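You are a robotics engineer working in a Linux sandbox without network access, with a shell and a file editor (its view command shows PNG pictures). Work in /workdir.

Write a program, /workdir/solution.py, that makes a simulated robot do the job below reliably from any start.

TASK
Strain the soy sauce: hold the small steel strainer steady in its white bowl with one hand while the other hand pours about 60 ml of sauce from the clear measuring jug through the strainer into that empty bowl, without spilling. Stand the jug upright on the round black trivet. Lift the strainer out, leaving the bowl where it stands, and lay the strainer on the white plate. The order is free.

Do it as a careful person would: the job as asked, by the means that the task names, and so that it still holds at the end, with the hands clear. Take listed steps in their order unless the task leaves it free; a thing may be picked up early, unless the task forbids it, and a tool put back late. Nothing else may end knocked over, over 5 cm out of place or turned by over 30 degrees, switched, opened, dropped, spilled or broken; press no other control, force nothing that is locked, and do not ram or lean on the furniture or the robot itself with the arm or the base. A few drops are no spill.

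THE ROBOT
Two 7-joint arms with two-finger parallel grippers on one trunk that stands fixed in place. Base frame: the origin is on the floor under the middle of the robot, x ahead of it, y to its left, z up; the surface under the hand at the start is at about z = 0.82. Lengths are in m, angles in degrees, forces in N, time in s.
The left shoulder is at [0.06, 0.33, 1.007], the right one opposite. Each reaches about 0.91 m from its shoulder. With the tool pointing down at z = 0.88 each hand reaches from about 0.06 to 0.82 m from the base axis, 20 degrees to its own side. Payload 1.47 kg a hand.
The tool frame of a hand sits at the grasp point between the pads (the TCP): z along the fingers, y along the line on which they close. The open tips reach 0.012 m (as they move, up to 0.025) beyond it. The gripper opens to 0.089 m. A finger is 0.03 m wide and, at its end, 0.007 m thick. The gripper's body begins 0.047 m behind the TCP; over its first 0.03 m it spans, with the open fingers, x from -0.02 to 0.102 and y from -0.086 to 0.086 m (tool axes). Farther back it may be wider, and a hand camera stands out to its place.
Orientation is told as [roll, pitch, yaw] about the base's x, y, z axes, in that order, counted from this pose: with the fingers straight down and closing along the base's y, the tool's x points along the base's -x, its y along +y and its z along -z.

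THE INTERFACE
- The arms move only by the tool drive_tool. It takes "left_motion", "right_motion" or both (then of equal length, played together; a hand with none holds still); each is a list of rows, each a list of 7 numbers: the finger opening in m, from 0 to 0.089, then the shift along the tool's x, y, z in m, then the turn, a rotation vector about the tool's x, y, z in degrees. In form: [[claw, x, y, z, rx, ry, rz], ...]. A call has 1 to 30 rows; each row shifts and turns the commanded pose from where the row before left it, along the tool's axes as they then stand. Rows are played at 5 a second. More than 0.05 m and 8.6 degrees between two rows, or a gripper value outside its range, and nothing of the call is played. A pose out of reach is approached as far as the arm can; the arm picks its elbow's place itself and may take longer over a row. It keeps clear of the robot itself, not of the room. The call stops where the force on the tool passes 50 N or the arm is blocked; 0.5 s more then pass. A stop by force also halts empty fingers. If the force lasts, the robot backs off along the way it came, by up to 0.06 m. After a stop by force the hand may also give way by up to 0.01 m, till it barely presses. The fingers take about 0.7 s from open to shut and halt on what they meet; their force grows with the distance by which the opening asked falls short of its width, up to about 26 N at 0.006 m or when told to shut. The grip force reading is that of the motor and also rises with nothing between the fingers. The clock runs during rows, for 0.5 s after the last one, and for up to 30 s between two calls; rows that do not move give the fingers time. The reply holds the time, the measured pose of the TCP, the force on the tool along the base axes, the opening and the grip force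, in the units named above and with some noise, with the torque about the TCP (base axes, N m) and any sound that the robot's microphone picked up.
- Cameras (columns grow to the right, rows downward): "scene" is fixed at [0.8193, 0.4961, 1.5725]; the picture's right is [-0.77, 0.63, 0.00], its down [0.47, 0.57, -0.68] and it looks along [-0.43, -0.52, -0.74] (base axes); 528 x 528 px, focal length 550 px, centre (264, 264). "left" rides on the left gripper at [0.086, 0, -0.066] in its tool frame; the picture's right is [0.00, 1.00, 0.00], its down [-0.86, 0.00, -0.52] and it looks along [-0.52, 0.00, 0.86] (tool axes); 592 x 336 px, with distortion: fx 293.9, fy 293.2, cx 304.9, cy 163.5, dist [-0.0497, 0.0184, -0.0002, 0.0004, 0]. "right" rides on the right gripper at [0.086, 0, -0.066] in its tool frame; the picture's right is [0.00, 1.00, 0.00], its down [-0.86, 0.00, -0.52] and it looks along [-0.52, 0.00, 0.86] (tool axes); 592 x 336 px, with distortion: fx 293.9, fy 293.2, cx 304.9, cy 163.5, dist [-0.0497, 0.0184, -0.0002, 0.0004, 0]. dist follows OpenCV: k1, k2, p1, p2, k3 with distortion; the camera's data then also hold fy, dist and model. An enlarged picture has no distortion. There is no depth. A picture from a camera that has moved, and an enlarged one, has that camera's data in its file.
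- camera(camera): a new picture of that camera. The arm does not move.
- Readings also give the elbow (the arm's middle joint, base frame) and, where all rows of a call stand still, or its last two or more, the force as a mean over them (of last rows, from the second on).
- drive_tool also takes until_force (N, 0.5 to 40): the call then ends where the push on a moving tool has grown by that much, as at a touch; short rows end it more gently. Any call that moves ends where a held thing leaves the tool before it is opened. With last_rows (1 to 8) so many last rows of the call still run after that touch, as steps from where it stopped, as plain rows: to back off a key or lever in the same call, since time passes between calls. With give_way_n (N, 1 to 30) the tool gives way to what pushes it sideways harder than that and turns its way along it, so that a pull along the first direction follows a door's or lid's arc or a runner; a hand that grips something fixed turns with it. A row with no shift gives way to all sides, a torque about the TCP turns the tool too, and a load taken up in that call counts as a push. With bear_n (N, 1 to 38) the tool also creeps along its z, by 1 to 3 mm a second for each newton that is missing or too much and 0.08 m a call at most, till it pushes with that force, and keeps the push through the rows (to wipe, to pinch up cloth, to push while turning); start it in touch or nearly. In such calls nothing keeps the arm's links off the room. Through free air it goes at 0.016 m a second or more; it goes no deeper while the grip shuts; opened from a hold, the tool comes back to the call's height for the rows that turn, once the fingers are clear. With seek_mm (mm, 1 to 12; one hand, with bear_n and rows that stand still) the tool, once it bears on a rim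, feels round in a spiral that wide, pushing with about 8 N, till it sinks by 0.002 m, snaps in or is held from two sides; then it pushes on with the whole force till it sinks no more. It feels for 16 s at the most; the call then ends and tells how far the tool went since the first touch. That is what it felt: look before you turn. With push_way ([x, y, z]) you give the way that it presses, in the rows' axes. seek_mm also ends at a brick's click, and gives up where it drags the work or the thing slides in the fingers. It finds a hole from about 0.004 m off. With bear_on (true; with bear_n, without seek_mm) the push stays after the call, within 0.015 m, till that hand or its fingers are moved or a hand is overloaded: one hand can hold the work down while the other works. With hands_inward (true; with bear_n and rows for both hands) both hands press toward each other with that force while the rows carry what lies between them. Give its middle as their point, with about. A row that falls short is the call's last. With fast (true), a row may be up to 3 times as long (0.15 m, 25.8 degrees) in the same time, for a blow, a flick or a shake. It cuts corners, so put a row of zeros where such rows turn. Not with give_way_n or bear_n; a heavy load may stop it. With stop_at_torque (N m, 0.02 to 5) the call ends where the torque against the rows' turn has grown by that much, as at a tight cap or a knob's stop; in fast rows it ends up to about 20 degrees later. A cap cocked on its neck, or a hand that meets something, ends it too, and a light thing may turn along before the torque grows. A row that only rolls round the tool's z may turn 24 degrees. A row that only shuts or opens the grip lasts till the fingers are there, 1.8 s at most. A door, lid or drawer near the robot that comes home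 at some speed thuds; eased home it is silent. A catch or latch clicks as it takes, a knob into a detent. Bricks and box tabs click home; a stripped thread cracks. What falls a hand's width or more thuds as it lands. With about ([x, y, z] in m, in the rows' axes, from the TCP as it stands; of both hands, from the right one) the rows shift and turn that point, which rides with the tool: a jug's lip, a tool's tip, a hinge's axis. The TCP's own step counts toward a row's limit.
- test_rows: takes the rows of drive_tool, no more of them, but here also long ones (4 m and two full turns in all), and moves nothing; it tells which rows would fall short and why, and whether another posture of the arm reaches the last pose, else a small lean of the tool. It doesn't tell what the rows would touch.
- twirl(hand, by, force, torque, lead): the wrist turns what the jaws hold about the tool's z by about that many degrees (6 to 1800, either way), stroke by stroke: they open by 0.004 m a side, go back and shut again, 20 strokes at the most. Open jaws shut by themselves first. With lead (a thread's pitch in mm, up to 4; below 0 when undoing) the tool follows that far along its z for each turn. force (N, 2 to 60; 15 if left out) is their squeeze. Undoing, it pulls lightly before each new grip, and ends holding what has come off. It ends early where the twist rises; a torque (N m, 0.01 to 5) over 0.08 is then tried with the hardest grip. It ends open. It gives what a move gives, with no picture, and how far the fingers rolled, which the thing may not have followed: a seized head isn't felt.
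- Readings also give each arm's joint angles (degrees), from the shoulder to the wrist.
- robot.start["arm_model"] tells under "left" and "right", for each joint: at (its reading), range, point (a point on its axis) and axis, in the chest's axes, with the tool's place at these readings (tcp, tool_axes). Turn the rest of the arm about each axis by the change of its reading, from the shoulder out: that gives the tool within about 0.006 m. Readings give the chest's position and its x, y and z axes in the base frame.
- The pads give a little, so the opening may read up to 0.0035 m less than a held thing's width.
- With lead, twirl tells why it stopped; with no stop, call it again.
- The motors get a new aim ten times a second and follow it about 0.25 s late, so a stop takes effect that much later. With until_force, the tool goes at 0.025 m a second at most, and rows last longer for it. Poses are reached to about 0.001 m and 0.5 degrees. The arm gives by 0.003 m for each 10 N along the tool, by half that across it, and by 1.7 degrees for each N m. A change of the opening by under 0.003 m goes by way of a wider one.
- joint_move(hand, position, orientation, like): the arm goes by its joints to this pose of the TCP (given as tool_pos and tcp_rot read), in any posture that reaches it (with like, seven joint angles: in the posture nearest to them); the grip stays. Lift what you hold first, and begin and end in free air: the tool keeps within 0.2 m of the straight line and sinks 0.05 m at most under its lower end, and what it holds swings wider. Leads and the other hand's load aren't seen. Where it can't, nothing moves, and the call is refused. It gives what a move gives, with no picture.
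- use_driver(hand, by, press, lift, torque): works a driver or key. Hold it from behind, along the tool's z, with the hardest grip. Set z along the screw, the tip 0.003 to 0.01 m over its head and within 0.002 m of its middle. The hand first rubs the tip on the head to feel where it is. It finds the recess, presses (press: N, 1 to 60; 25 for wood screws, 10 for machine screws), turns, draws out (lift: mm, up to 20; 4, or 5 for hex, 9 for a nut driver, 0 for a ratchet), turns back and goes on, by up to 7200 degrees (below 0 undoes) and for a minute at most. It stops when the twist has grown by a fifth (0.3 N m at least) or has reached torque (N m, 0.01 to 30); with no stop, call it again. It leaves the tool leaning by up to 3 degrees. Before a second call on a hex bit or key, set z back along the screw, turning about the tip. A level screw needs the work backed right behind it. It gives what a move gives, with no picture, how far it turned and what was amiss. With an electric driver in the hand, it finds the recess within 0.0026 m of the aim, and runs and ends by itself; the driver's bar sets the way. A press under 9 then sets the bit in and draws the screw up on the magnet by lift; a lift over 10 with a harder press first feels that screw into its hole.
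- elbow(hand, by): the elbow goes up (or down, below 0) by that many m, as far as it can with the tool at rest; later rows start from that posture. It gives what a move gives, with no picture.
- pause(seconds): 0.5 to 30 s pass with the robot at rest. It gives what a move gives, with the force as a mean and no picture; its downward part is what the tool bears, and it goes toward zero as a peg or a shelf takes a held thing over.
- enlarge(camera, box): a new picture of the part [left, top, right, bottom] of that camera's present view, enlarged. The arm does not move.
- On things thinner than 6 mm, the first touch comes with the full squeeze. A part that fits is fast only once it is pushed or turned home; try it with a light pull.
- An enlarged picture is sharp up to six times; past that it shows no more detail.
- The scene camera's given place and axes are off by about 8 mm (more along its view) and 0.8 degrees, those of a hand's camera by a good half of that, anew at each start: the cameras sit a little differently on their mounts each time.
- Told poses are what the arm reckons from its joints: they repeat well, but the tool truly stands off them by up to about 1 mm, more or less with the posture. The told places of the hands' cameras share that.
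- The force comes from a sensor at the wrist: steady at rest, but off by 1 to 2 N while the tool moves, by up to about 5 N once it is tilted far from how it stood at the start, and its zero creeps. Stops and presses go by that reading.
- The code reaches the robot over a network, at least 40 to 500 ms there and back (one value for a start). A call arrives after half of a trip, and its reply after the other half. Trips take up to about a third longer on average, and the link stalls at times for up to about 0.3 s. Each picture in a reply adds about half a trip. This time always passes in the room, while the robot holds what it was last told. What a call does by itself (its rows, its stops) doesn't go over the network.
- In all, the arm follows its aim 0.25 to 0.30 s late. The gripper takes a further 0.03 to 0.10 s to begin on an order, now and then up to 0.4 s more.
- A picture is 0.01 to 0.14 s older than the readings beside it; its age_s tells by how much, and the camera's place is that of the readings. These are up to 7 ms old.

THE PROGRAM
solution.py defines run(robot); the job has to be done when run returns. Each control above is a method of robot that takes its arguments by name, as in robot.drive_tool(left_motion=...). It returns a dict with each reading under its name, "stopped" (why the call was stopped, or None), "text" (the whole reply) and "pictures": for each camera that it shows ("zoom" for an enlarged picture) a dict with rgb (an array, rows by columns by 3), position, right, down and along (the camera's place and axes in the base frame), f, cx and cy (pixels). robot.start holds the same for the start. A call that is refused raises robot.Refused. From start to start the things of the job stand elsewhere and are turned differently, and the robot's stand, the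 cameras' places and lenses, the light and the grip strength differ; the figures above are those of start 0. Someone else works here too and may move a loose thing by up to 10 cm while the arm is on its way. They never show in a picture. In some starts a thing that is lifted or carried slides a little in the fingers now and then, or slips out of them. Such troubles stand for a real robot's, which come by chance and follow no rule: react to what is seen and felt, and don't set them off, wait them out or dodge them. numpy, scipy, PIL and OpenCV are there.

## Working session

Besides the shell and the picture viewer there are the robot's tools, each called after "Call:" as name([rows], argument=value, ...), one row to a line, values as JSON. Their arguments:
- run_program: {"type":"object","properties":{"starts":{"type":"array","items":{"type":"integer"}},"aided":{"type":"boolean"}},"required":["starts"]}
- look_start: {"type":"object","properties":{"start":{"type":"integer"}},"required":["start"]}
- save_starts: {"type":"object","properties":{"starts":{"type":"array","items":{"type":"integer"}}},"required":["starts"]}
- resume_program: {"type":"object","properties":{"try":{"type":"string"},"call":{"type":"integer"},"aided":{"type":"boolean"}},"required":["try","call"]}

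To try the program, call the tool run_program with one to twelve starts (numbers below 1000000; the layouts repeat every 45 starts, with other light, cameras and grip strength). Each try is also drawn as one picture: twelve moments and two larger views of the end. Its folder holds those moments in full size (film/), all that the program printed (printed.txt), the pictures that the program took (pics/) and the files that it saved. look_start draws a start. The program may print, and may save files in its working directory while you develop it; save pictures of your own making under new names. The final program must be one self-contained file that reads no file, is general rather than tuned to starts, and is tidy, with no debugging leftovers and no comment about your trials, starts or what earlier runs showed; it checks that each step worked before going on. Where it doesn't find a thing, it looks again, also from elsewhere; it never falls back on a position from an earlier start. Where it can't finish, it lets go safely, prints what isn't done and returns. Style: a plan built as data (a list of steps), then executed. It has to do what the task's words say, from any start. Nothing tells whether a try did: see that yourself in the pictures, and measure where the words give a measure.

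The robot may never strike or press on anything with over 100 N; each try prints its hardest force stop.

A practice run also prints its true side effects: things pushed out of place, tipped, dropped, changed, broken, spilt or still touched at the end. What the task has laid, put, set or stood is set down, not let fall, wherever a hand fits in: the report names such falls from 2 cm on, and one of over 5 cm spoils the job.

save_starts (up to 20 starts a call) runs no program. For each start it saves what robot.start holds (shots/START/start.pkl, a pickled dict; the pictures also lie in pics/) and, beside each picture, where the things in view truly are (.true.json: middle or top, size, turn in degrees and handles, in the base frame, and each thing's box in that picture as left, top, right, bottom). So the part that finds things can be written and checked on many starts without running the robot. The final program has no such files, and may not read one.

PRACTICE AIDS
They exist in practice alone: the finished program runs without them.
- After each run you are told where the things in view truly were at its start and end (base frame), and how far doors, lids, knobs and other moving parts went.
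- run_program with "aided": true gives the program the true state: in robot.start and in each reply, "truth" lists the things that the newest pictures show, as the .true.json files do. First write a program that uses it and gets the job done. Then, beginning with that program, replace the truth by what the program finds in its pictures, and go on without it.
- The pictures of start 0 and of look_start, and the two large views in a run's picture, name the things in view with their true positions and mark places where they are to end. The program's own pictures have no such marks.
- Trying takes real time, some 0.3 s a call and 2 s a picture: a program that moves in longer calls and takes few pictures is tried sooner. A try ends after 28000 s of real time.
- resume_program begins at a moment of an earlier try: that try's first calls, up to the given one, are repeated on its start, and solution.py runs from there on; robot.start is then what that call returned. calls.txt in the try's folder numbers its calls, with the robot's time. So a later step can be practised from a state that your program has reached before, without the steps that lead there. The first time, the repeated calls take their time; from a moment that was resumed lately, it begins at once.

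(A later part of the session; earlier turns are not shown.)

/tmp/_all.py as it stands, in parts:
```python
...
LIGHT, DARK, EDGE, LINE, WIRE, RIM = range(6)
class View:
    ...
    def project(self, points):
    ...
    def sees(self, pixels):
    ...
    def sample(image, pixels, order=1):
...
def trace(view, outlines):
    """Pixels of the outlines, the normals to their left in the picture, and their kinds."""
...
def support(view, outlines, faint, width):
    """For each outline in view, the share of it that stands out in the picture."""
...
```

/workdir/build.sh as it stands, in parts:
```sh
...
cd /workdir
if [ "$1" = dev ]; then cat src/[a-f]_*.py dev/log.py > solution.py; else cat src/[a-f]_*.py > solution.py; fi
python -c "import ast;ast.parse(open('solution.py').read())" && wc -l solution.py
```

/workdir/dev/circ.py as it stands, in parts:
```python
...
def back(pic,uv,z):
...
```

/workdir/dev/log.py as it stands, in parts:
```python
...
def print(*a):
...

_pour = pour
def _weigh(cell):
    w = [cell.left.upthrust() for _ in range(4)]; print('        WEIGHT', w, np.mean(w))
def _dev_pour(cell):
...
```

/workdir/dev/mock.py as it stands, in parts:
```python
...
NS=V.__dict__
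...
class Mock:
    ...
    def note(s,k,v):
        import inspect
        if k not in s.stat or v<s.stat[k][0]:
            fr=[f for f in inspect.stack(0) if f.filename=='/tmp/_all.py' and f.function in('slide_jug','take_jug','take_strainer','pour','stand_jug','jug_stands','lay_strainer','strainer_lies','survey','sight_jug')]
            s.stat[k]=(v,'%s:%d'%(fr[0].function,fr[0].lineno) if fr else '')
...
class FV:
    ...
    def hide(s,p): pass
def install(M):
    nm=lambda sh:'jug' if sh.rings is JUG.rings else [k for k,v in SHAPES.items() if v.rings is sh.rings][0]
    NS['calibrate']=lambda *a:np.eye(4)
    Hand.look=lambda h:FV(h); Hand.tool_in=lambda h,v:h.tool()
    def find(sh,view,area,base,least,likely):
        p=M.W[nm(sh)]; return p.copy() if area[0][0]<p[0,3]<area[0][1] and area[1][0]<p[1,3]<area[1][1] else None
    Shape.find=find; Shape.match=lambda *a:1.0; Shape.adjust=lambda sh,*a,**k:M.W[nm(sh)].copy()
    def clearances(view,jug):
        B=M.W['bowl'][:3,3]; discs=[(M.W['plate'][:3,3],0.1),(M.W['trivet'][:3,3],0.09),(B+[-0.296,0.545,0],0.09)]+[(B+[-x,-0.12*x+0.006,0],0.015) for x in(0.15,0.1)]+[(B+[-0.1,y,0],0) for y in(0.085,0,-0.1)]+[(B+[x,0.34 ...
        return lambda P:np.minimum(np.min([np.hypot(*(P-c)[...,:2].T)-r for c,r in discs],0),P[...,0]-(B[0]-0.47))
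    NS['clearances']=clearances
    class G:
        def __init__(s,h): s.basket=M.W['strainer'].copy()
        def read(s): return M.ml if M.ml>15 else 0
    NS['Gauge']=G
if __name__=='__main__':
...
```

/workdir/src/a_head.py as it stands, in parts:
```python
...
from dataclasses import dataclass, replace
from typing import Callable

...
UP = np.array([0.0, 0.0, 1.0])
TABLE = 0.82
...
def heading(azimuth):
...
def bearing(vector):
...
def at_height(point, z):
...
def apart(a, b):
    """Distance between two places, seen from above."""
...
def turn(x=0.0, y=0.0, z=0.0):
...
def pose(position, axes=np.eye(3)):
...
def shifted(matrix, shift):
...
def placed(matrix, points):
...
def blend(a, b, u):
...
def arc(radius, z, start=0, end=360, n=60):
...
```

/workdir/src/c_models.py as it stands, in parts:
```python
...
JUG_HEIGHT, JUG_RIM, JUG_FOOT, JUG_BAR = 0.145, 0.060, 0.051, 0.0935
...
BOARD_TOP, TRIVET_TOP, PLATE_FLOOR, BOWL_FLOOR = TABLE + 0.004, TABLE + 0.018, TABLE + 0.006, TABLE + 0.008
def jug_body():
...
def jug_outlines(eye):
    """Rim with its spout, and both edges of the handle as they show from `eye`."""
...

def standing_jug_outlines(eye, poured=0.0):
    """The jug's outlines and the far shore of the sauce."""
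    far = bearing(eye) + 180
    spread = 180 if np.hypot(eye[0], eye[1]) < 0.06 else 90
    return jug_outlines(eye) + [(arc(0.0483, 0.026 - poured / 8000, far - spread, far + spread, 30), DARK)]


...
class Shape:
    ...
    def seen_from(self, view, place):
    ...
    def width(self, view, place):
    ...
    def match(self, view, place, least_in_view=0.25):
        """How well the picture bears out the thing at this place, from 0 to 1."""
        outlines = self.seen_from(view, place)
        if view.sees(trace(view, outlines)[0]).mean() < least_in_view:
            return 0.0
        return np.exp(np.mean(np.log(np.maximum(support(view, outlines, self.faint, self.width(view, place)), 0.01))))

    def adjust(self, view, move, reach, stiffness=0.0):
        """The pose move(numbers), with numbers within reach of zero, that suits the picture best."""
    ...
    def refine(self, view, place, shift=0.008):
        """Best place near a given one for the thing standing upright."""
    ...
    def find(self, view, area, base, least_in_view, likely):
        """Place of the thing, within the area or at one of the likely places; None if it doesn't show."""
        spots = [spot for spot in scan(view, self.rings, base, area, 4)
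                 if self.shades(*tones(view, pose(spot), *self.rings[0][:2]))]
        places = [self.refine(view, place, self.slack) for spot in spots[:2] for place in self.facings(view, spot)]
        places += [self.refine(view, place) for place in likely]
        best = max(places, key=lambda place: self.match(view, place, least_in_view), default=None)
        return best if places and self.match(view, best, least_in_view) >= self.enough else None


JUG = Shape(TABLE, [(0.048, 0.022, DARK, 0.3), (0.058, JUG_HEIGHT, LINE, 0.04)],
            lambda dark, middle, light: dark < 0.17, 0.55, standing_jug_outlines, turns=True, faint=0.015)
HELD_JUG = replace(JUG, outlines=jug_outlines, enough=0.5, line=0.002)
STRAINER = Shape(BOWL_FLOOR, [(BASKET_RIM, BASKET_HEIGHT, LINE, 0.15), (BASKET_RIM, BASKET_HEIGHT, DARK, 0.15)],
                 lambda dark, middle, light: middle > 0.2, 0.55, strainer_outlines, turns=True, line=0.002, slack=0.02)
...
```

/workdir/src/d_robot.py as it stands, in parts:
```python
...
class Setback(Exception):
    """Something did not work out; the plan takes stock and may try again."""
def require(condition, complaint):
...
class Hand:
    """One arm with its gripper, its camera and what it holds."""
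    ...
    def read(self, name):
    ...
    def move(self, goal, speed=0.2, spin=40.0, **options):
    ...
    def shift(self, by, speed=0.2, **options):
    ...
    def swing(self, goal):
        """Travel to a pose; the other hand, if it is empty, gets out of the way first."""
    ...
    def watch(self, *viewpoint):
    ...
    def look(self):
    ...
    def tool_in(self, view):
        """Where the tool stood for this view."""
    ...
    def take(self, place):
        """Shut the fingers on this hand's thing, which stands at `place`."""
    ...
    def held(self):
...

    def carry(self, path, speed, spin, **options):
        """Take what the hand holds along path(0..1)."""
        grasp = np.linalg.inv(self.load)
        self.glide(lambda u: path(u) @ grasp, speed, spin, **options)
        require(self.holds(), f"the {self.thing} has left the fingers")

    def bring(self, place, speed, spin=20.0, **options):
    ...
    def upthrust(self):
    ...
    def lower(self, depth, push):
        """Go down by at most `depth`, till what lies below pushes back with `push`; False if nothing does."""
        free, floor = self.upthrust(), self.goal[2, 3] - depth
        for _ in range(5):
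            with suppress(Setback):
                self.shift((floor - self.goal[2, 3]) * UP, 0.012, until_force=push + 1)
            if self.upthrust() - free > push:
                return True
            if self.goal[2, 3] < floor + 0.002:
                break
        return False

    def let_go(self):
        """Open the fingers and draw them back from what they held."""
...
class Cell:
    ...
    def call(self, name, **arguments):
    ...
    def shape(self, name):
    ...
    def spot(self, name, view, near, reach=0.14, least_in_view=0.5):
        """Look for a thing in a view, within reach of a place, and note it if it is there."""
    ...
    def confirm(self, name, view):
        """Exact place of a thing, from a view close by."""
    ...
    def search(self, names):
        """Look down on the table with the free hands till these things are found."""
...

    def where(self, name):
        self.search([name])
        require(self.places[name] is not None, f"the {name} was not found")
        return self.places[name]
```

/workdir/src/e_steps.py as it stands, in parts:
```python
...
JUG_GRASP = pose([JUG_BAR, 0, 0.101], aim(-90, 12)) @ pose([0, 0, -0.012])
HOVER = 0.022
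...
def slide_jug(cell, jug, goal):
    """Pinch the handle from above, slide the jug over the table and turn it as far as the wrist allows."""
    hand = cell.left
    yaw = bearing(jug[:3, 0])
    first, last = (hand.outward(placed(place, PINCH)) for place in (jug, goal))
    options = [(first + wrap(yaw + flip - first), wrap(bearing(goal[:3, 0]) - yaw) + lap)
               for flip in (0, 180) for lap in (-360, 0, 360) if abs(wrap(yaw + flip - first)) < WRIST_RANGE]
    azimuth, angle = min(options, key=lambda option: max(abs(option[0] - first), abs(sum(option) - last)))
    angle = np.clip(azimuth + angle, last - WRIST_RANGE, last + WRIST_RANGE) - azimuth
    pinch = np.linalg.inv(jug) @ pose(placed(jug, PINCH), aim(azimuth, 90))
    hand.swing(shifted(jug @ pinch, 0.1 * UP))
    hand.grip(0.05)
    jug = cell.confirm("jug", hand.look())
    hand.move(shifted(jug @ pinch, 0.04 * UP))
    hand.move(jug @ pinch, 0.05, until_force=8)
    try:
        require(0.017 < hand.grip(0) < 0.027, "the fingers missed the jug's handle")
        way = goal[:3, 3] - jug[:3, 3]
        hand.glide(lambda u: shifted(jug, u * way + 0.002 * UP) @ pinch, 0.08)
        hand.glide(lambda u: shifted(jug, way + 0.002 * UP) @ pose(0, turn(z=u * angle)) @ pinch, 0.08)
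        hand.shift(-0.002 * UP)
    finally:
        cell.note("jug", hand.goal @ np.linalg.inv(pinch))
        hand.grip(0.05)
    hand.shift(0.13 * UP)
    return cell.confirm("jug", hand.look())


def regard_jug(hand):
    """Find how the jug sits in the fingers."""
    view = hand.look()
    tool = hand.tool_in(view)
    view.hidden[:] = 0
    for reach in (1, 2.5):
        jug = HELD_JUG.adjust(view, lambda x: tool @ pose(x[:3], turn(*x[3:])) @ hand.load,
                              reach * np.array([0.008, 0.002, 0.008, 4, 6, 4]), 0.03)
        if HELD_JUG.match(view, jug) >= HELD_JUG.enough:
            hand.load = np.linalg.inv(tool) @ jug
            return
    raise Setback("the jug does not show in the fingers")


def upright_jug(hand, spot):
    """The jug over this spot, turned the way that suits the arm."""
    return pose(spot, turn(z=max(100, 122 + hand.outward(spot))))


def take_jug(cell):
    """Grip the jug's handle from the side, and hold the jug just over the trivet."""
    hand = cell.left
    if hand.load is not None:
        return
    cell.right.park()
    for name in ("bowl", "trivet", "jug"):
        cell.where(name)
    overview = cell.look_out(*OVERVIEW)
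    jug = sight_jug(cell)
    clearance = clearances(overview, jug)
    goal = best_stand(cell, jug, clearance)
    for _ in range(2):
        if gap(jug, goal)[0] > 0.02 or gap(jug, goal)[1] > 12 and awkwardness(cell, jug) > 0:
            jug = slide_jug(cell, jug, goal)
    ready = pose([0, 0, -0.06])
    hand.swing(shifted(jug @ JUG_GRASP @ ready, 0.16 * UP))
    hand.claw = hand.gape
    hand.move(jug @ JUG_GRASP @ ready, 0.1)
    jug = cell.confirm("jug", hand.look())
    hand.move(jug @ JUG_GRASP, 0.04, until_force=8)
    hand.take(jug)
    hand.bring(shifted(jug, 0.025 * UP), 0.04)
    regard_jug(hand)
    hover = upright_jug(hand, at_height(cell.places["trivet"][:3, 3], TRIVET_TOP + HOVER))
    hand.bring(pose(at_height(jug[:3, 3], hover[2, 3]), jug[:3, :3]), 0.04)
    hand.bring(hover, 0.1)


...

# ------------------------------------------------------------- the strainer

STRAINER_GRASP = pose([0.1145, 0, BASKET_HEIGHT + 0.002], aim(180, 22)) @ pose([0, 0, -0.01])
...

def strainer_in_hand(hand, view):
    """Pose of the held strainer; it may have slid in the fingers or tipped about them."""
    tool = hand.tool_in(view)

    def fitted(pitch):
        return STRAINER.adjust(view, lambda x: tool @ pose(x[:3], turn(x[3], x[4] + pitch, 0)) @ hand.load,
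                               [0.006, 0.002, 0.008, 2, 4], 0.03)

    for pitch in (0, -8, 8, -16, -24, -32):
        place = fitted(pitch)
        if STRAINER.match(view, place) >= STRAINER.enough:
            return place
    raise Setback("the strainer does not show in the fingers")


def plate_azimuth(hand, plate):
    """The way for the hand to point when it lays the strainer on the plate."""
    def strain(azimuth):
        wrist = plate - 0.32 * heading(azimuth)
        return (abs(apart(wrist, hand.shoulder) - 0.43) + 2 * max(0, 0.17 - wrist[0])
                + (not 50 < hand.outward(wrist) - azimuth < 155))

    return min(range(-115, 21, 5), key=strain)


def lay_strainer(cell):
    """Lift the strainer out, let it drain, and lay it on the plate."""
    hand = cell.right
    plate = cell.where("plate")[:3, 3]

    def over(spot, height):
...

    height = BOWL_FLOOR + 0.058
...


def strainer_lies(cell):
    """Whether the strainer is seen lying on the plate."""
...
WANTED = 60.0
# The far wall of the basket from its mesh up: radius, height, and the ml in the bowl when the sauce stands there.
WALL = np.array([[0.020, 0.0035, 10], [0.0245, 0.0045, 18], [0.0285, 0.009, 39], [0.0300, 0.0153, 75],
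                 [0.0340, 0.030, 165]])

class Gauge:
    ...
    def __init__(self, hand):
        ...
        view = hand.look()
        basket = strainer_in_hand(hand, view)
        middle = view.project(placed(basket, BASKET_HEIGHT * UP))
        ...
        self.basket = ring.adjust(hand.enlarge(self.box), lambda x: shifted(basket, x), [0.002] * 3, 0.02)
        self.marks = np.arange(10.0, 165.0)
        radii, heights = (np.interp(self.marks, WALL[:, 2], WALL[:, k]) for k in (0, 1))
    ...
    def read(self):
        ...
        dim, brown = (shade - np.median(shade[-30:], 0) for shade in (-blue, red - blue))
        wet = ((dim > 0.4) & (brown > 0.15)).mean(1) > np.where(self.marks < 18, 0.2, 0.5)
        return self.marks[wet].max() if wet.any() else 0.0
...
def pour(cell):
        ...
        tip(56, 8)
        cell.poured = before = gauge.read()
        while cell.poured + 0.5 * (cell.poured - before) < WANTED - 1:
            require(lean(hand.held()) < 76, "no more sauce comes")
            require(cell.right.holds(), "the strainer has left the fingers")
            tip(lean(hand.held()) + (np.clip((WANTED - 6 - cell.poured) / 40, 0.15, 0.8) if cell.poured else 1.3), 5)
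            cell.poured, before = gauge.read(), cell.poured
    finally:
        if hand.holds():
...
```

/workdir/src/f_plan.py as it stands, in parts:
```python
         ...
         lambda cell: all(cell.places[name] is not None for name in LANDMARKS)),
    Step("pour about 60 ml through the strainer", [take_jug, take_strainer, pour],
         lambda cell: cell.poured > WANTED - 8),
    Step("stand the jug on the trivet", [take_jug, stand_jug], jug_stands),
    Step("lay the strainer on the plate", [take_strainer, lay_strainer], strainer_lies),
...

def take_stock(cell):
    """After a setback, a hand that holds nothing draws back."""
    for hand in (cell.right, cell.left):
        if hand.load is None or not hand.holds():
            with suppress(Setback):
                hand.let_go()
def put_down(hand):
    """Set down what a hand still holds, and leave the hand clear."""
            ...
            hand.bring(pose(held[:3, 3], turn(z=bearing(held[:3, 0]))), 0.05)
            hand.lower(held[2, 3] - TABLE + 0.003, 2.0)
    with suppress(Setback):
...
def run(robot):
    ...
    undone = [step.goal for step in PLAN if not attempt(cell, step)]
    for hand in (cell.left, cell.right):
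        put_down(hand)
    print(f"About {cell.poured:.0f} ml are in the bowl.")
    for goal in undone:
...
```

View /workdir/dev/v.png

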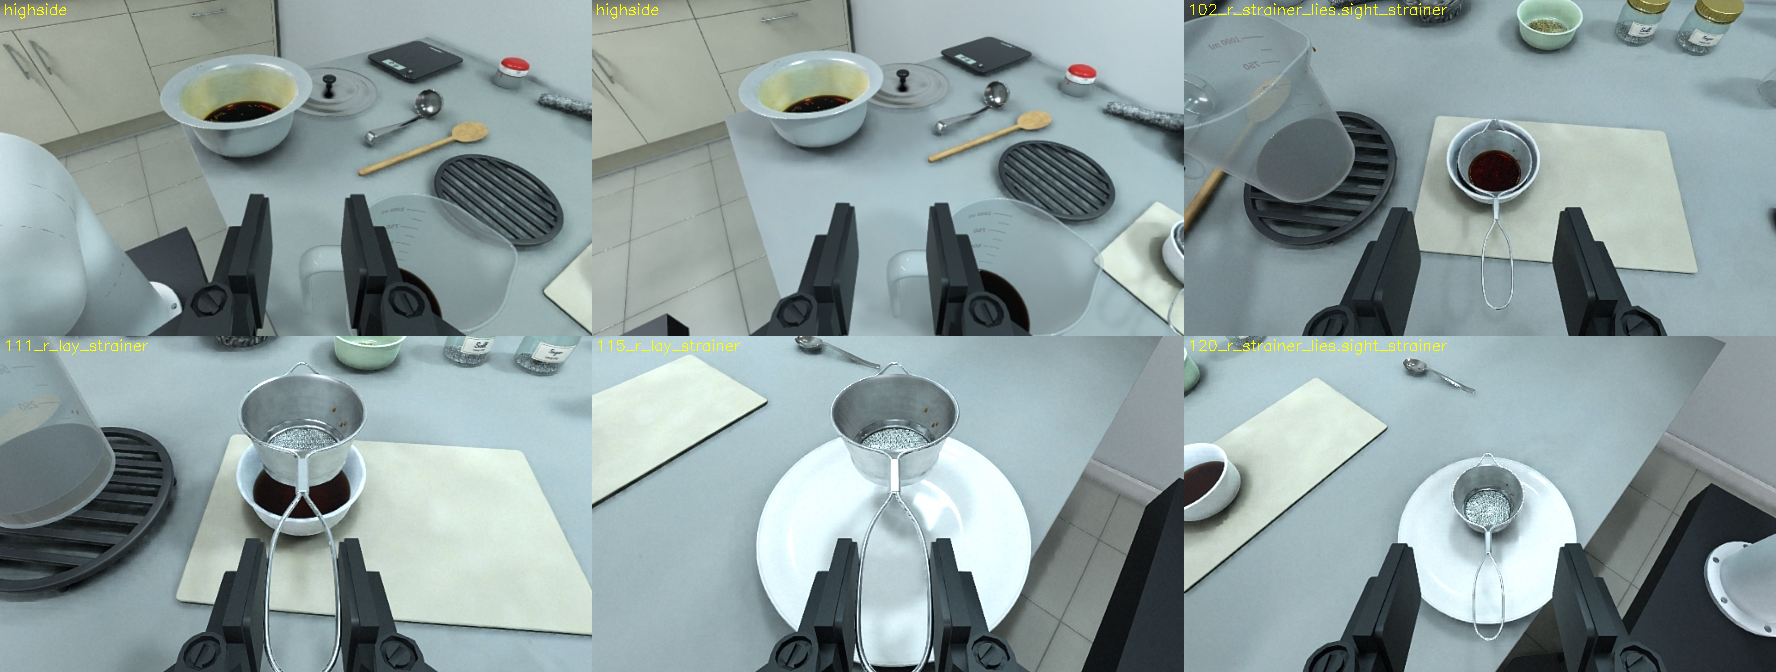

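```bash
cd /workdir; python - <<'EOF'
p='src/c_models.py'; s=open(p).read()
s=s.replace('''def standing_jug_outlines(''','''def held_jug_outlines(eye):
    """The jug's outlines and the long marks of its scale."""
    marks = [arc(JUG_FOOT + 0.05 * z, z, -111, -95, 10)[::way] for z, way in ((0.0685, 1), (0.0965, -1), (0.123, 1))]
    return jug_outlines(eye) + [(np.vstack(marks), WIRE)]


def standing_jug_outlines(''')
s=s.replace("arc(0.0483, 0.026 - poured / 8000, far","arc(0.0483, 0.027 - poured / 7700, far")
s=s.replace("HELD_JUG = replace(JUG, outlines=jug_outlines, enough=0.5, line=0.002)","HELD_JUG = replace(JUG, outlines=held_jug_outlines, line=0.002)")
s=s.replace('''        outlines = self.seen_from(view, place)
        if view.sees(trace(view, outlines)[0]).mean() < least_in_view:
            return 0.0
        return np.exp(np.mean(np.log(np.maximum(support(view, outlines, self.faint, self.width(view, place)), 0.01))))
''','''        outlines = self.seen_from(view, place)
        if view.sees(trace(view, outlines)[0]).mean() < least_in_view:
            return 0.0
        shares = support(view, outlines, self.faint, self.width(view, place))
        return np.exp(np.mean(np.log(np.maximum(shares, 0.01))))
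''')
s=s.replace('''        places += [self.refine(view, place) for place in likely]
        best = max(places, key=lambda place: self.match(view, place, least_in_view), default=None)
''','''        places.sort(key=lambda place: -self.match(view, place, least_in_view))
        places += [self.refine(view, place, 0.006) for place in places[:1] + likely]
        best = max(places, key=lambda place: self.match(view, place, least_in_view), default=None)
''')
open(p,'w').write(s)

p='src/d_robot.py'; s=open(p).read()
s=s.replace('''    def carry(self, path''','''    def regard(self, shape, view):
        """Pose of the held thing in a view; it may have slid along the pads or tipped about them."""
        tool = self.tool_in(view)
        fits = []
        for slide, tip in [(0, 0), *product((0, -0.008, 0.008, -0.016), (0, -7, 7, -14, 14, -22))]:
            start = pose([slide, 0, 0], turn(y=tip)) @ self.load
            place = shape.adjust(view, lambda x: tool @ pose(x[:3], turn(*x[3:])) @ start,
                                 [0.006, 0.002, 0.006, 3, 4, 3], 0.03)
            fits.append((shape.match(view, place) - 5 * abs(slide) - 0.005 * abs(tip), place))
            if fits[-1][0] >= shape.enough:
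                break
        merit, place = max(fits, key=lambda found: found[0])
        require(merit > 0.25, f"the {self.thing} does not show in the fingers")
        return place

    def carry(self, path''')
s=s.replace("self.shift((floor - self.goal[2, 3]) * UP, 0.012, until_force=push + 1)","self.shift((floor - self.goal[2, 3]) * UP, 0.012, until_force=push + 2)")
s=s.replace('''    def where(self, name):
        self.search([name])
''','''    def where(self, name):
        """Known place of a thing, searched for if it is lost; the hand that steadies the strainer is freed for that."""
        if self.places[name] is None and self.left.load is not None:
            self.right.let_go()
        self.search([name])
''')
open(p,'w').write(s)

p='src/a_head.py'; s=open(p).read()
s=s.replace("from typing import","from itertools import product\nfrom typing import")
open(p,'w').write(s)

p='src/e_steps.py'; s=open(p).read()
s=s.replace("hand.move(shifted(jug @ pinch, 0.04 * UP))","hand.move(shifted(jug @ pinch, 0.05 * UP))")
i=s.index('def regard_jug(hand):'); j=s.index('def upright_jug(')
s=s[:i]+'''def regard_jug(hand):
    """Note how the jug sits in the fingers, which show through it."""
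    view = hand.look()
    view.hidden[:] = 0
    hand.load = np.linalg.inv(hand.tool_in(view)) @ hand.regard(HELD_JUG, view)


'''+s[j:]
i=s.index('    ready = pose([0, 0, -0.06])'); j=s.index('# ------------------------------------------------------------- the strainer')
s=s[:i]+'''    ready = JUG_GRASP @ pose([0, 0, -0.06])
    hand.swing(shifted(jug @ ready, 0.16 * UP))
    hand.claw = hand.gape
    hand.shift(-0.06 * UP)
    cell.confirm("jug", hand.look())
    hand.move(jug @ ready, 0.1)
    jug = cell.confirm("jug", hand.look())
    hand.move(jug @ JUG_GRASP, 0.04, until_force=8)
    hand.take(jug)


def hover_jug(cell):
    """Hold the jug upright just over the trivet."""
    hand = cell.left
    hover = upright_jug(hand, at_height(cell.where("trivet")[:3, 3], TRIVET_TOP + HOVER))
    if apart(hand.held()[:3, 3], hover[:3, 3]) > 0.08 or hand.held()[2, 3] < hover[2, 3] - 0.01:
        hand.bring(shifted(hand.held(), (hover[2, 3] - hand.held()[2, 3]) * UP), 0.04)
        regard_jug(hand)
        hand.bring(pose(at_height(hand.held()[:3, 3], hover[2, 3]), turn(z=bearing(hand.held()[:3, 0]))), 0.04)
    hand.bring(hover, 0.1)


def trivet_below(cell):
    """Whether the right hand's camera shows the trivet's dark disc where it should be, beside the jug's foot."""
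    view = cell.right.look()
    view.hide(placed(cell.left.held(), jug_body()))
    inner, outer = (view.project(placed(cell.places["trivet"], arc(r, z))) for r, z in ((0.079, 0.018), (0.106, 0.008)))
    darker = (view.sample(view.grey, outer) - view.sample(view.grey, inner) > 0.2)[view.sees(inner) & view.sees(outer)]
    return len(darker) > 12 and darker.mean() > 0.9


def stand_jug(cell):
    hand = cell.left
    if not trivet_below(cell):
        cell.places["trivet"] = None
        hover_jug(cell)
    regard_jug(hand)
    goal = upright_jug(hand, at_height(cell.places["trivet"][:3, 3], TRIVET_TOP))
    hand.bring(shifted(goal, 0.01 * UP), 0.03)
    if not hand.lower(0.018, 1.5):
        hand.bring(shifted(goal, HOVER * UP), 0.04)
        cell.places["trivet"] = None
        raise Setback("the jug did not come to rest on the trivet")
    hand.let_go()


def jug_stands(cell):
    """Whether the jug is seen standing with its whole foot on the trivet."""
    if cell.left.load is not None or apart(cell.where("jug")[:3, 3], cell.where("trivet")[:3, 3]) > 0.06:
        return False
    view = cell.left.watch(cell.places["jug"][:3, 3] + 0.06 * UP, 0.36, 70, 10)
    return apart(cell.find("trivet", view)[:3, 3], cell.find("jug", view)[:3, 3]) < 0.033


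'''+s[j:]
s=s.replace('''"""Grip the jug's handle from the side, and hold the jug just over the trivet."""''','''"""Grip the jug's handle from the side, after sliding the jug to where the hand can do that."""''')
i=s.index('def strainer_in_hand('); j=s.index('def plate_azimuth(')
s=s[:i]+s[j:]
s=s.replace("basket = strainer_in_hand(hand, view)","basket = hand.regard(STRAINER, view)")
i=s.index('def lay_strainer('); j=s.index('def strainer_lies(')
s=s[:i]+'''def sight_plate(cell):
    """Place of the plate, seen past the strainer that hangs over it, or else from farther back."""
    hand = cell.right
    if not cell.spot("plate", hand.look(), cell.places["plate"][:3, 3], least_in_view=0.3):
        hand.move(shifted(hand.goal @ pose([0, 0, -0.04]), 0.09 * UP), 0.1)
        cell.find("plate", hand.look(), 0.3)
    return cell.places["plate"][:3, 3]


def lay_strainer(cell):
    """Lift the strainer out, let it drain, and lay it on the plate."""
    hand = cell.right
    plate = cell.where("plate")[:3, 3]

    def over(spot, height):
        azimuth = plate_azimuth(hand, spot)
        return pose(at_height(spot + 0.027 * heading(azimuth), height), turn(z=azimuth + 180))

    height = BOWL_FLOOR + 0.052
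    hand.bring(shifted(hand.held(), (height - hand.held()[2, 3]) * UP), 0.04)
    cell.call("pause", seconds=2)
    droop = 1.4 * max(0, height - hand.regard(STRAINER, hand.look())[2, 3])
    hand.shift(droop * UP, 0.04)
    hand.bring(blend(hand.held(), over(plate, height + droop), 0.4), 0.15, 30)
    for _ in range(3):
        hand.bring(over(plate, PLATE_FLOOR + 0.035 + droop), 0.15, 30)
        before, plate = plate, sight_plate(cell)
        if apart(before, plate) < 0.02:
            break
    hand.bring(over(plate, PLATE_FLOOR - 0.001), 0.04)
    hand.let_go()


'''+s[j:]
s=s.replace('''WALL = np.array([[0.020, 0.0035, 10], [0.0245, 0.0045, 18], [0.0285, 0.009, 39], [0.0300, 0.0153, 75],
                 [0.0340, 0.030, 165]])''','''WALL = np.array([[0.020, 0.0035, 9], [0.0245, 0.0045, 15], [0.0285, 0.009, 33], [0.0300, 0.0153, 64],
                 [0.0340, 0.030, 140]])''')
s=s.replace("self.marks = np.arange(10.0, 165.0)","self.marks = np.arange(WALL[0, 2], WALL[-1, 2])")
s=s.replace("np.where(self.marks < 18, 0.2, 0.5)","np.where(self.marks < WALL[1, 2], 0.2, 0.5)")
s=s.replace('''        cell.poured = before = gauge.read()
        while cell.poured + 0.5 * (cell.poured - before) < WANTED - 1:''','''        while (level := gauge.read()) < WANTED - 5:''')
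s=s.replace('''(np.clip((WANTED - 6 - cell.poured) / 40, 0.15, 0.8) if cell.poured else 1.3), 5)
            cell.poured, before = gauge.read(), cell.poured
''','''(np.clip((WANTED - 10 - level) / 40, 0.15, 0.8) if level else 1.3), 5)
''')
open(p,'w').write(s)

p='src/f_plan.py'; s=open(p).read()
s=s.replace("[take_jug, take_strainer, pour]","[take_jug, hover_jug, take_strainer, pour]").replace("[take_jug, stand_jug]","[take_jug, hover_jug, stand_jug]")
s=s.replace("hand.lower(held[2, 3] - TABLE + 0.003, 2.0)","hand.lower(held[2, 3] - TABLE + 0.003, 1.5)")
s=s.replace('''            take_stock(cell)
    return False
''','''            take_stock(cell)
    for hand in (cell.left, cell.right):
        put_down(hand)
    return False
''')
s=s.replace('''    for hand in (cell.left, cell.right):
        put_down(hand)
    print(''','''    print(''')
open(p,'w').write(s)

s=open('dev/log.py').read()
s=s.replace("_pour = pour\n","""_regard = Hand.regard
def _rg(self, shape, view):
    p = _regard(self, shape, view); nom = np.linalg.inv(JUG_GRASP if self.side == 'left' else STRAINER_GRASP); D = np.linalg.inv(self.tool_in(view)) @ p @ np.linalg.inv(nom)
    print('        INHAND', self.thing, (D[:3, 3] * 1000).round(1), Rotation.from_matrix(D[:3, :3]).as_euler('xyz', degrees=True).round(1)); return p
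Hand.regard = _rg
_pour = pour
""")
s=s.replace("cell.left.upthrust() for _ in range(4)","cell.left.upthrust() for _ in range(3)")
open('dev/log.py','w').write(s)
s=open('dev/mock.py').read()
s=s.replace("    NS['Gauge']=G","    NS['Gauge']=G; NS['trivet_below']=lambda c:True").replace("'survey',","'hover_jug',")
open('dev/mock.py','w').write(s)
EOF
sed -i 's/, \[(0, 0), \*product((0, -0.008/XX/' src/d_robot.py; sed -i 's/for slide, tip in \[(0, 0), \*product((0, -0.008, 0.008, -0.016), (0, -7, 7, -14, 14, -22))\]:/for slide, tip in product((0, -0.008, 0.008, -0.016), (0, -7, 7, -14, 14, -22)):/' src/d_robot.py; grep -n "for slide" src/d_robot.py; cd dev; python mock.py 0,6; python mock.py 40; cd ..; ./build.sh dev
```

```text
162:        for slide, tip in product((0, -0.008, 0.008, -0.016), (0, -7, 7, -14, 14, -22)):
0 t 173 lpole=0.11@take_jug:791 rpole=0.13@lay_strainer:920
1 t 171 lsink=-0.03@take_jug:789 lpole=0.12@take_jug:789
2 t 195 lsink=-0.02@take_jug:789 lpole=0.09@take_jug:789
3 t 171 lsink=-0.03@take_jug:789
4 t 170 lsink=-0.03@take_jug:789 lelbz=1.14@sight_jug:727 rpole=0.12@lay_strainer:920
5 t 198 lsink=-0.03@take_jug:789 lpole=0.11@take_jug:789
40 t 148 lsink=-0.05@take_jug:789 rpole=0.12@lay_strainer:920
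1150 solution.py
```

```bash
cd /workdir; wc -l src/*.py dev/log.py; cat build.sh; ls runs | tail -20
```

```text
   85 src/a_head.py
  134 src/b_vision.py
  162 src/c_models.py
  295 src/d_robot.py
  326 src/e_steps.py
   66 src/f_plan.py
   82 dev/log.py
 1150 total
#!/bin/bash
cd /workdir
if [ "$1" = dev ]; then cat src/[a-f]_*.py dev/log.py > solution.py; else cat src/[a-f]_*.py > solution.py; fi
python -c "import ast;ast.parse(open('solution.py').read())" && wc -l solution.py
007_start0
008_start0
009_start0
010_start35
010_start36
011_start35
011_start36
012_start35
012_start7
012_start9
013_start0
013_start10
013_start13
013_start2
013_start22
013_start25
013_start26
013_start30
013_start40
013_start43
```

```bash
cd /workdir; cat src/a_*.py src/b_*.py
```

```text
"""Strain soy sauce from a measuring jug into a bowl with a two-armed robot."""
from contextlib import suppress
from dataclasses import dataclass, replace
from itertools import product
from typing import Callable

import cv2
import numpy as np
from scipy.ndimage import gaussian_filter1d, map_coordinates, maximum_filter1d
from scipy.spatial.transform import Rotation

UP = np.array([0.0, 0.0, 1.0])
TABLE = 0.82
TOOL_DOWN = np.diag([-1.0, 1.0, -1.0])


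# ---------------------------------------------------------------- geometry

def heading(azimuth):
    a = np.radians(azimuth)
    return np.stack([np.cos(a), np.sin(a), 0 * a], -1)


def bearing(vector):
    return np.degrees(np.arctan2(vector[1], vector[0]))


def wrap(angle):
    return (angle + 180) % 360 - 180


def at_height(point, z):
    return np.array([point[0], point[1], z])


def apart(a, b):
    """Distance between two places, seen from above."""
    return np.hypot(a[0] - b[0], a[1] - b[1])


def corner(a, b, opposite):
    """Angle between two sides of a triangle."""
    return np.degrees(np.arccos((a * a + b * b - opposite * opposite) / (2 * a * b)))


def turn(x=0.0, y=0.0, z=0.0):
    return Rotation.from_euler("xyz", [x, y, z], degrees=True).as_matrix()


def pose(position, axes=np.eye(3)):
    matrix = np.eye(4)
    matrix[:3, :3], matrix[:3, 3] = axes, position
    return matrix


def shifted(matrix, shift):
    return pose(shift) @ matrix


def placed(matrix, points):
    return points @ matrix[:3, :3].T + matrix[:3, 3]


def aim(azimuth, pitch):
    """Tool axes with the fingers along the azimuth, pitched down, and the camera on top."""
    return turn(z=azimuth) @ turn(y=pitch - 90) @ np.diag([1.0, -1.0, -1.0])


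def gap(a, b):
    """Distance and angle between two poses."""
    angle = Rotation.from_matrix(a[:3, :3].T @ b[:3, :3]).magnitude()
    return np.linalg.norm(a[:3, 3] - b[:3, 3]), np.degrees(angle)


def blend(a, b, u):
    spin = Rotation.from_matrix(a[:3, :3].T @ b[:3, :3]).as_rotvec()
    return pose(a[:3, 3] + u * (b[:3, 3] - a[:3, 3]), a[:3, :3] @ Rotation.from_rotvec(u * spin).as_matrix())


def arc(radius, z, start=0, end=360, n=60):
    return radius * heading(start + (np.arange(n) + 0.5) * (end - start) / n) + z * UP


def stroke(a, b, n):
    return np.linspace(a, b, n)


# ------------------------------------------------------------------ vision

# What an outline looks like: lighter, darker or just different on its left; a bright line, a line of any shade,
# or the rim of clear plastic, which shows as a bright line or as a step.
LIGHT, DARK, EDGE, LINE, WIRE, RIM = range(6)


class View:
    """A picture with its camera; `mount` corrects the camera's told pose."""

    def __init__(self, picture, mount=np.eye(4)):
        self.told = pose(picture["position"], np.column_stack([picture[k] for k in ("right", "down", "along")]))
        self.camera = self.told @ mount
        self.focal = np.array([picture["f"], picture.get("fy", picture["f"])])
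        self.centre = np.array([picture["cx"], picture["cy"]])
        self.dist = picture.get("dist") if picture.get("dist") is not None else [0] * 5
        self.rgb = np.asarray(picture["rgb"], np.float32)
        self.size = np.array(self.rgb.shape[1::-1])
        self.grey = np.log(cv2.GaussianBlur(self.rgb.mean(2), (0, 0), 0.8) + 25)
        self.hidden = np.zeros(self.grey.shape, np.uint8)

    def project(self, points):
        local = (points - self.camera[:3, 3]) @ self.camera[:3, :3]
        flat = np.clip(local[..., :2] / np.maximum(local[..., 2:], 1e-3), -1.5, 1.5)
        r2 = (flat ** 2).sum(-1, keepdims=True)
        return self.centre + self.focal * flat * (1 + self.dist[0] * r2 + self.dist[1] * r2 ** 2)

    def sees(self, pixels):
        inside = ((pixels > 2) & (pixels < self.size - 2)).all(-1)
        return inside & (self.sample(self.hidden, pixels, order=0) == 0)

    @staticmethod
    def sample(image, pixels, order=1):
        return map_coordinates(image, [pixels[..., 1] - 0.5, pixels[..., 0] - 0.5], order=order, mode="nearest")

    def hide(self, points):
        """Leave out the part of the picture that a convex body covers."""
        cv2.fillConvexPoly(self.hidden, cv2.convexHull(self.project(points).astype(np.int32)), 1)


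def trace(view, outlines):
    """Pixels of the outlines, the normals to their left in the picture, and their kinds."""
    pixels = [view.project(points) for points, _ in outlines]
    along = np.vstack([np.gradient(p, axis=0) for p in pixels])
    along /= np.linalg.norm(along, axis=1, keepdims=True) + 1e-9
    kinds = np.concatenate([np.full(len(points), kind) for points, kind in outlines])
    return np.vstack(pixels), along[:, ::-1] * [1, -1], kinds


def evidence(view, pixels, normals, kinds, offsets, width):
    """Contrast of the right kind at each outline point, for each offset along its normal."""
    def across(shift):
        spots = pixels[:, None] + (offsets + shift)[None, :, None] * normals[:, None]
        side = 1.5 * normals[:, None, ::-1] * [1, -1]
        return sum(view.sample(view.grey, spots + k * side) for k in (-1, 0, 1)) / 3

    step = across(1.5) - across(-1.5)
    middle, left, right = across(0), across(width), across(-width)
    ridge, groove = middle - np.maximum(left, right), np.minimum(left, right) - middle
    contrast = np.choose(kinds[:, None], [step, -step, np.abs(step), ridge, np.maximum(ridge, groove),
                                          np.maximum(1.5 * ridge, 0.6 * np.abs(step))])
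    return np.maximum(contrast, 0) * view.sees(pixels[:, None] + offsets[None, :, None] * normals[:, None])


def fit(view, model, guess, reach, faint=0.03, width=3.0, stiffness=0.0, rounds=7):
    """Adjust the numbers of `model`, within `reach` of the guess, till its outlines lie on the picture's."""
    rng = np.random.default_rng(0)
    guess, reach = np.array(guess, float), np.array(reach, float)
    best = guess.copy()
    for scale in 0.55 ** np.arange(rounds):
        pixels, normals, kinds = trace(view, model(best))
        moves = np.array([((trace(view, model(best + 0.01 * d))[0] - pixels) * normals).sum(1) * 100
                          for d in np.diag(scale * reach)])
        span = np.clip(np.abs(moves).sum(0).max(), 3, 80)
        offsets = np.arange(-span, span, 0.5)
        table = np.log1p(evidence(view, pixels, normals, kinds, offsets, width) / faint)
        table = gaussian_filter1d(table, 0.5 + span / 15, axis=1)
        table -= table.mean(1, keepdims=True)
        middle = np.zeros(len(best))
        for spread, count in ((1, 1500), (0.3, 400), (0.1, 400)):
            tries = np.vstack([middle, middle + spread * rng.uniform(-1, 1, (count, len(best)))])
            index = np.clip(np.rint((tries @ moves + span) * 2).astype(int), 0, len(offsets) - 1)
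            strain = (((best - guess) / reach + tries * scale) ** 2).sum(1)
            middle = tries[np.argmax(table[np.arange(len(pixels)), index].mean(1) - stiffness * strain)]
        best += middle * scale * reach
    return best


def support(view, outlines, faint, width):
    """For each outline in view, the share of it that stands out in the picture."""
    pixels, normals, kinds = trace(view, outlines)
    contrast = evidence(view, pixels, normals, kinds, np.arange(-6, 7) * max(1.0, width / 4), width)
    shown = contrast[:, 5:8].max(1) > np.maximum(faint, 0.8 * contrast.max(1))
    parts = np.split(np.column_stack([shown, view.sees(pixels)]), np.cumsum([len(p) for p, _ in outlines])[:-1])
    return [part[part[:, 1], 0].mean() for part in parts if part[:, 1].mean() > 0.2]


def tones(view, place, radius, height):
    """Darker, middle and lighter shade of a level disc, against what surrounds it."""
    def shades(reaches):
        pixels = view.project(placed(place, np.vstack([arc(radius * reach, height) for reach in reaches])))
        return view.sample(view.rgb.mean(2), pixels[view.sees(pixels)])

    inside, outside = shades(np.linspace(0.2, 0.85, 8)), shades([1.15, 1.25])
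    if min(len(inside), len(outside)) < 10:
        return np.full(3, np.nan)
    return np.percentile(inside, [15, 50, 85]) / (np.median(outside) + 1)


def ground_grid(area, step):
    (x0, x1), (y0, y1) = area
    x, y = np.meshgrid(np.arange(x0, x1, step), np.arange(y0, y1, step), indexing="ij")
    return np.stack([x, y, 0 * x], -1)


def scan(view, rings, base, area, count, step=0.002):
    """The likeliest places in the area for something that shows these level rings (radius, height, kind, contrast)."""
    pad = int(max(ring[0] for ring in rings) / step) + 5
    grid = ground_grid([(low - pad * step, high + pad * step) for low, high in area], step)
    rows, cols = np.array(grid.shape[:2]) - 2 * pad
    score = np.zeros((rows, cols), np.float32)
    for radius, height, kind, full in rings:
        pixels = view.project(grid + (base + height) * UP)
        plan = np.where(view.sees(pixels), view.sample(view.grey, pixels), np.nan)
        for way in arc(1, 0, n=48):
            corners = [pad + np.rint(way[:2] * (radius / step + k)).astype(int) for k in (-2, 0, 2)]
            inner, middle, outer = (plan[i:i + rows, j:j + cols] for i, j in corners)
            contrast = {LIGHT: inner - outer, DARK: outer - inner, LINE: middle - np.maximum(inner, outer)}[kind]
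            score += np.nan_to_num(np.clip(contrast / full, -0.3, 1))
    peaks = np.argwhere(score == cv2.dilate(score, np.ones((21, 21), np.uint8)))
    peaks = peaks[np.argsort(-score[tuple(peaks.T)])[:count]]
    return [grid[i + pad, j + pad] + base * UP for i, j in peaks]
```

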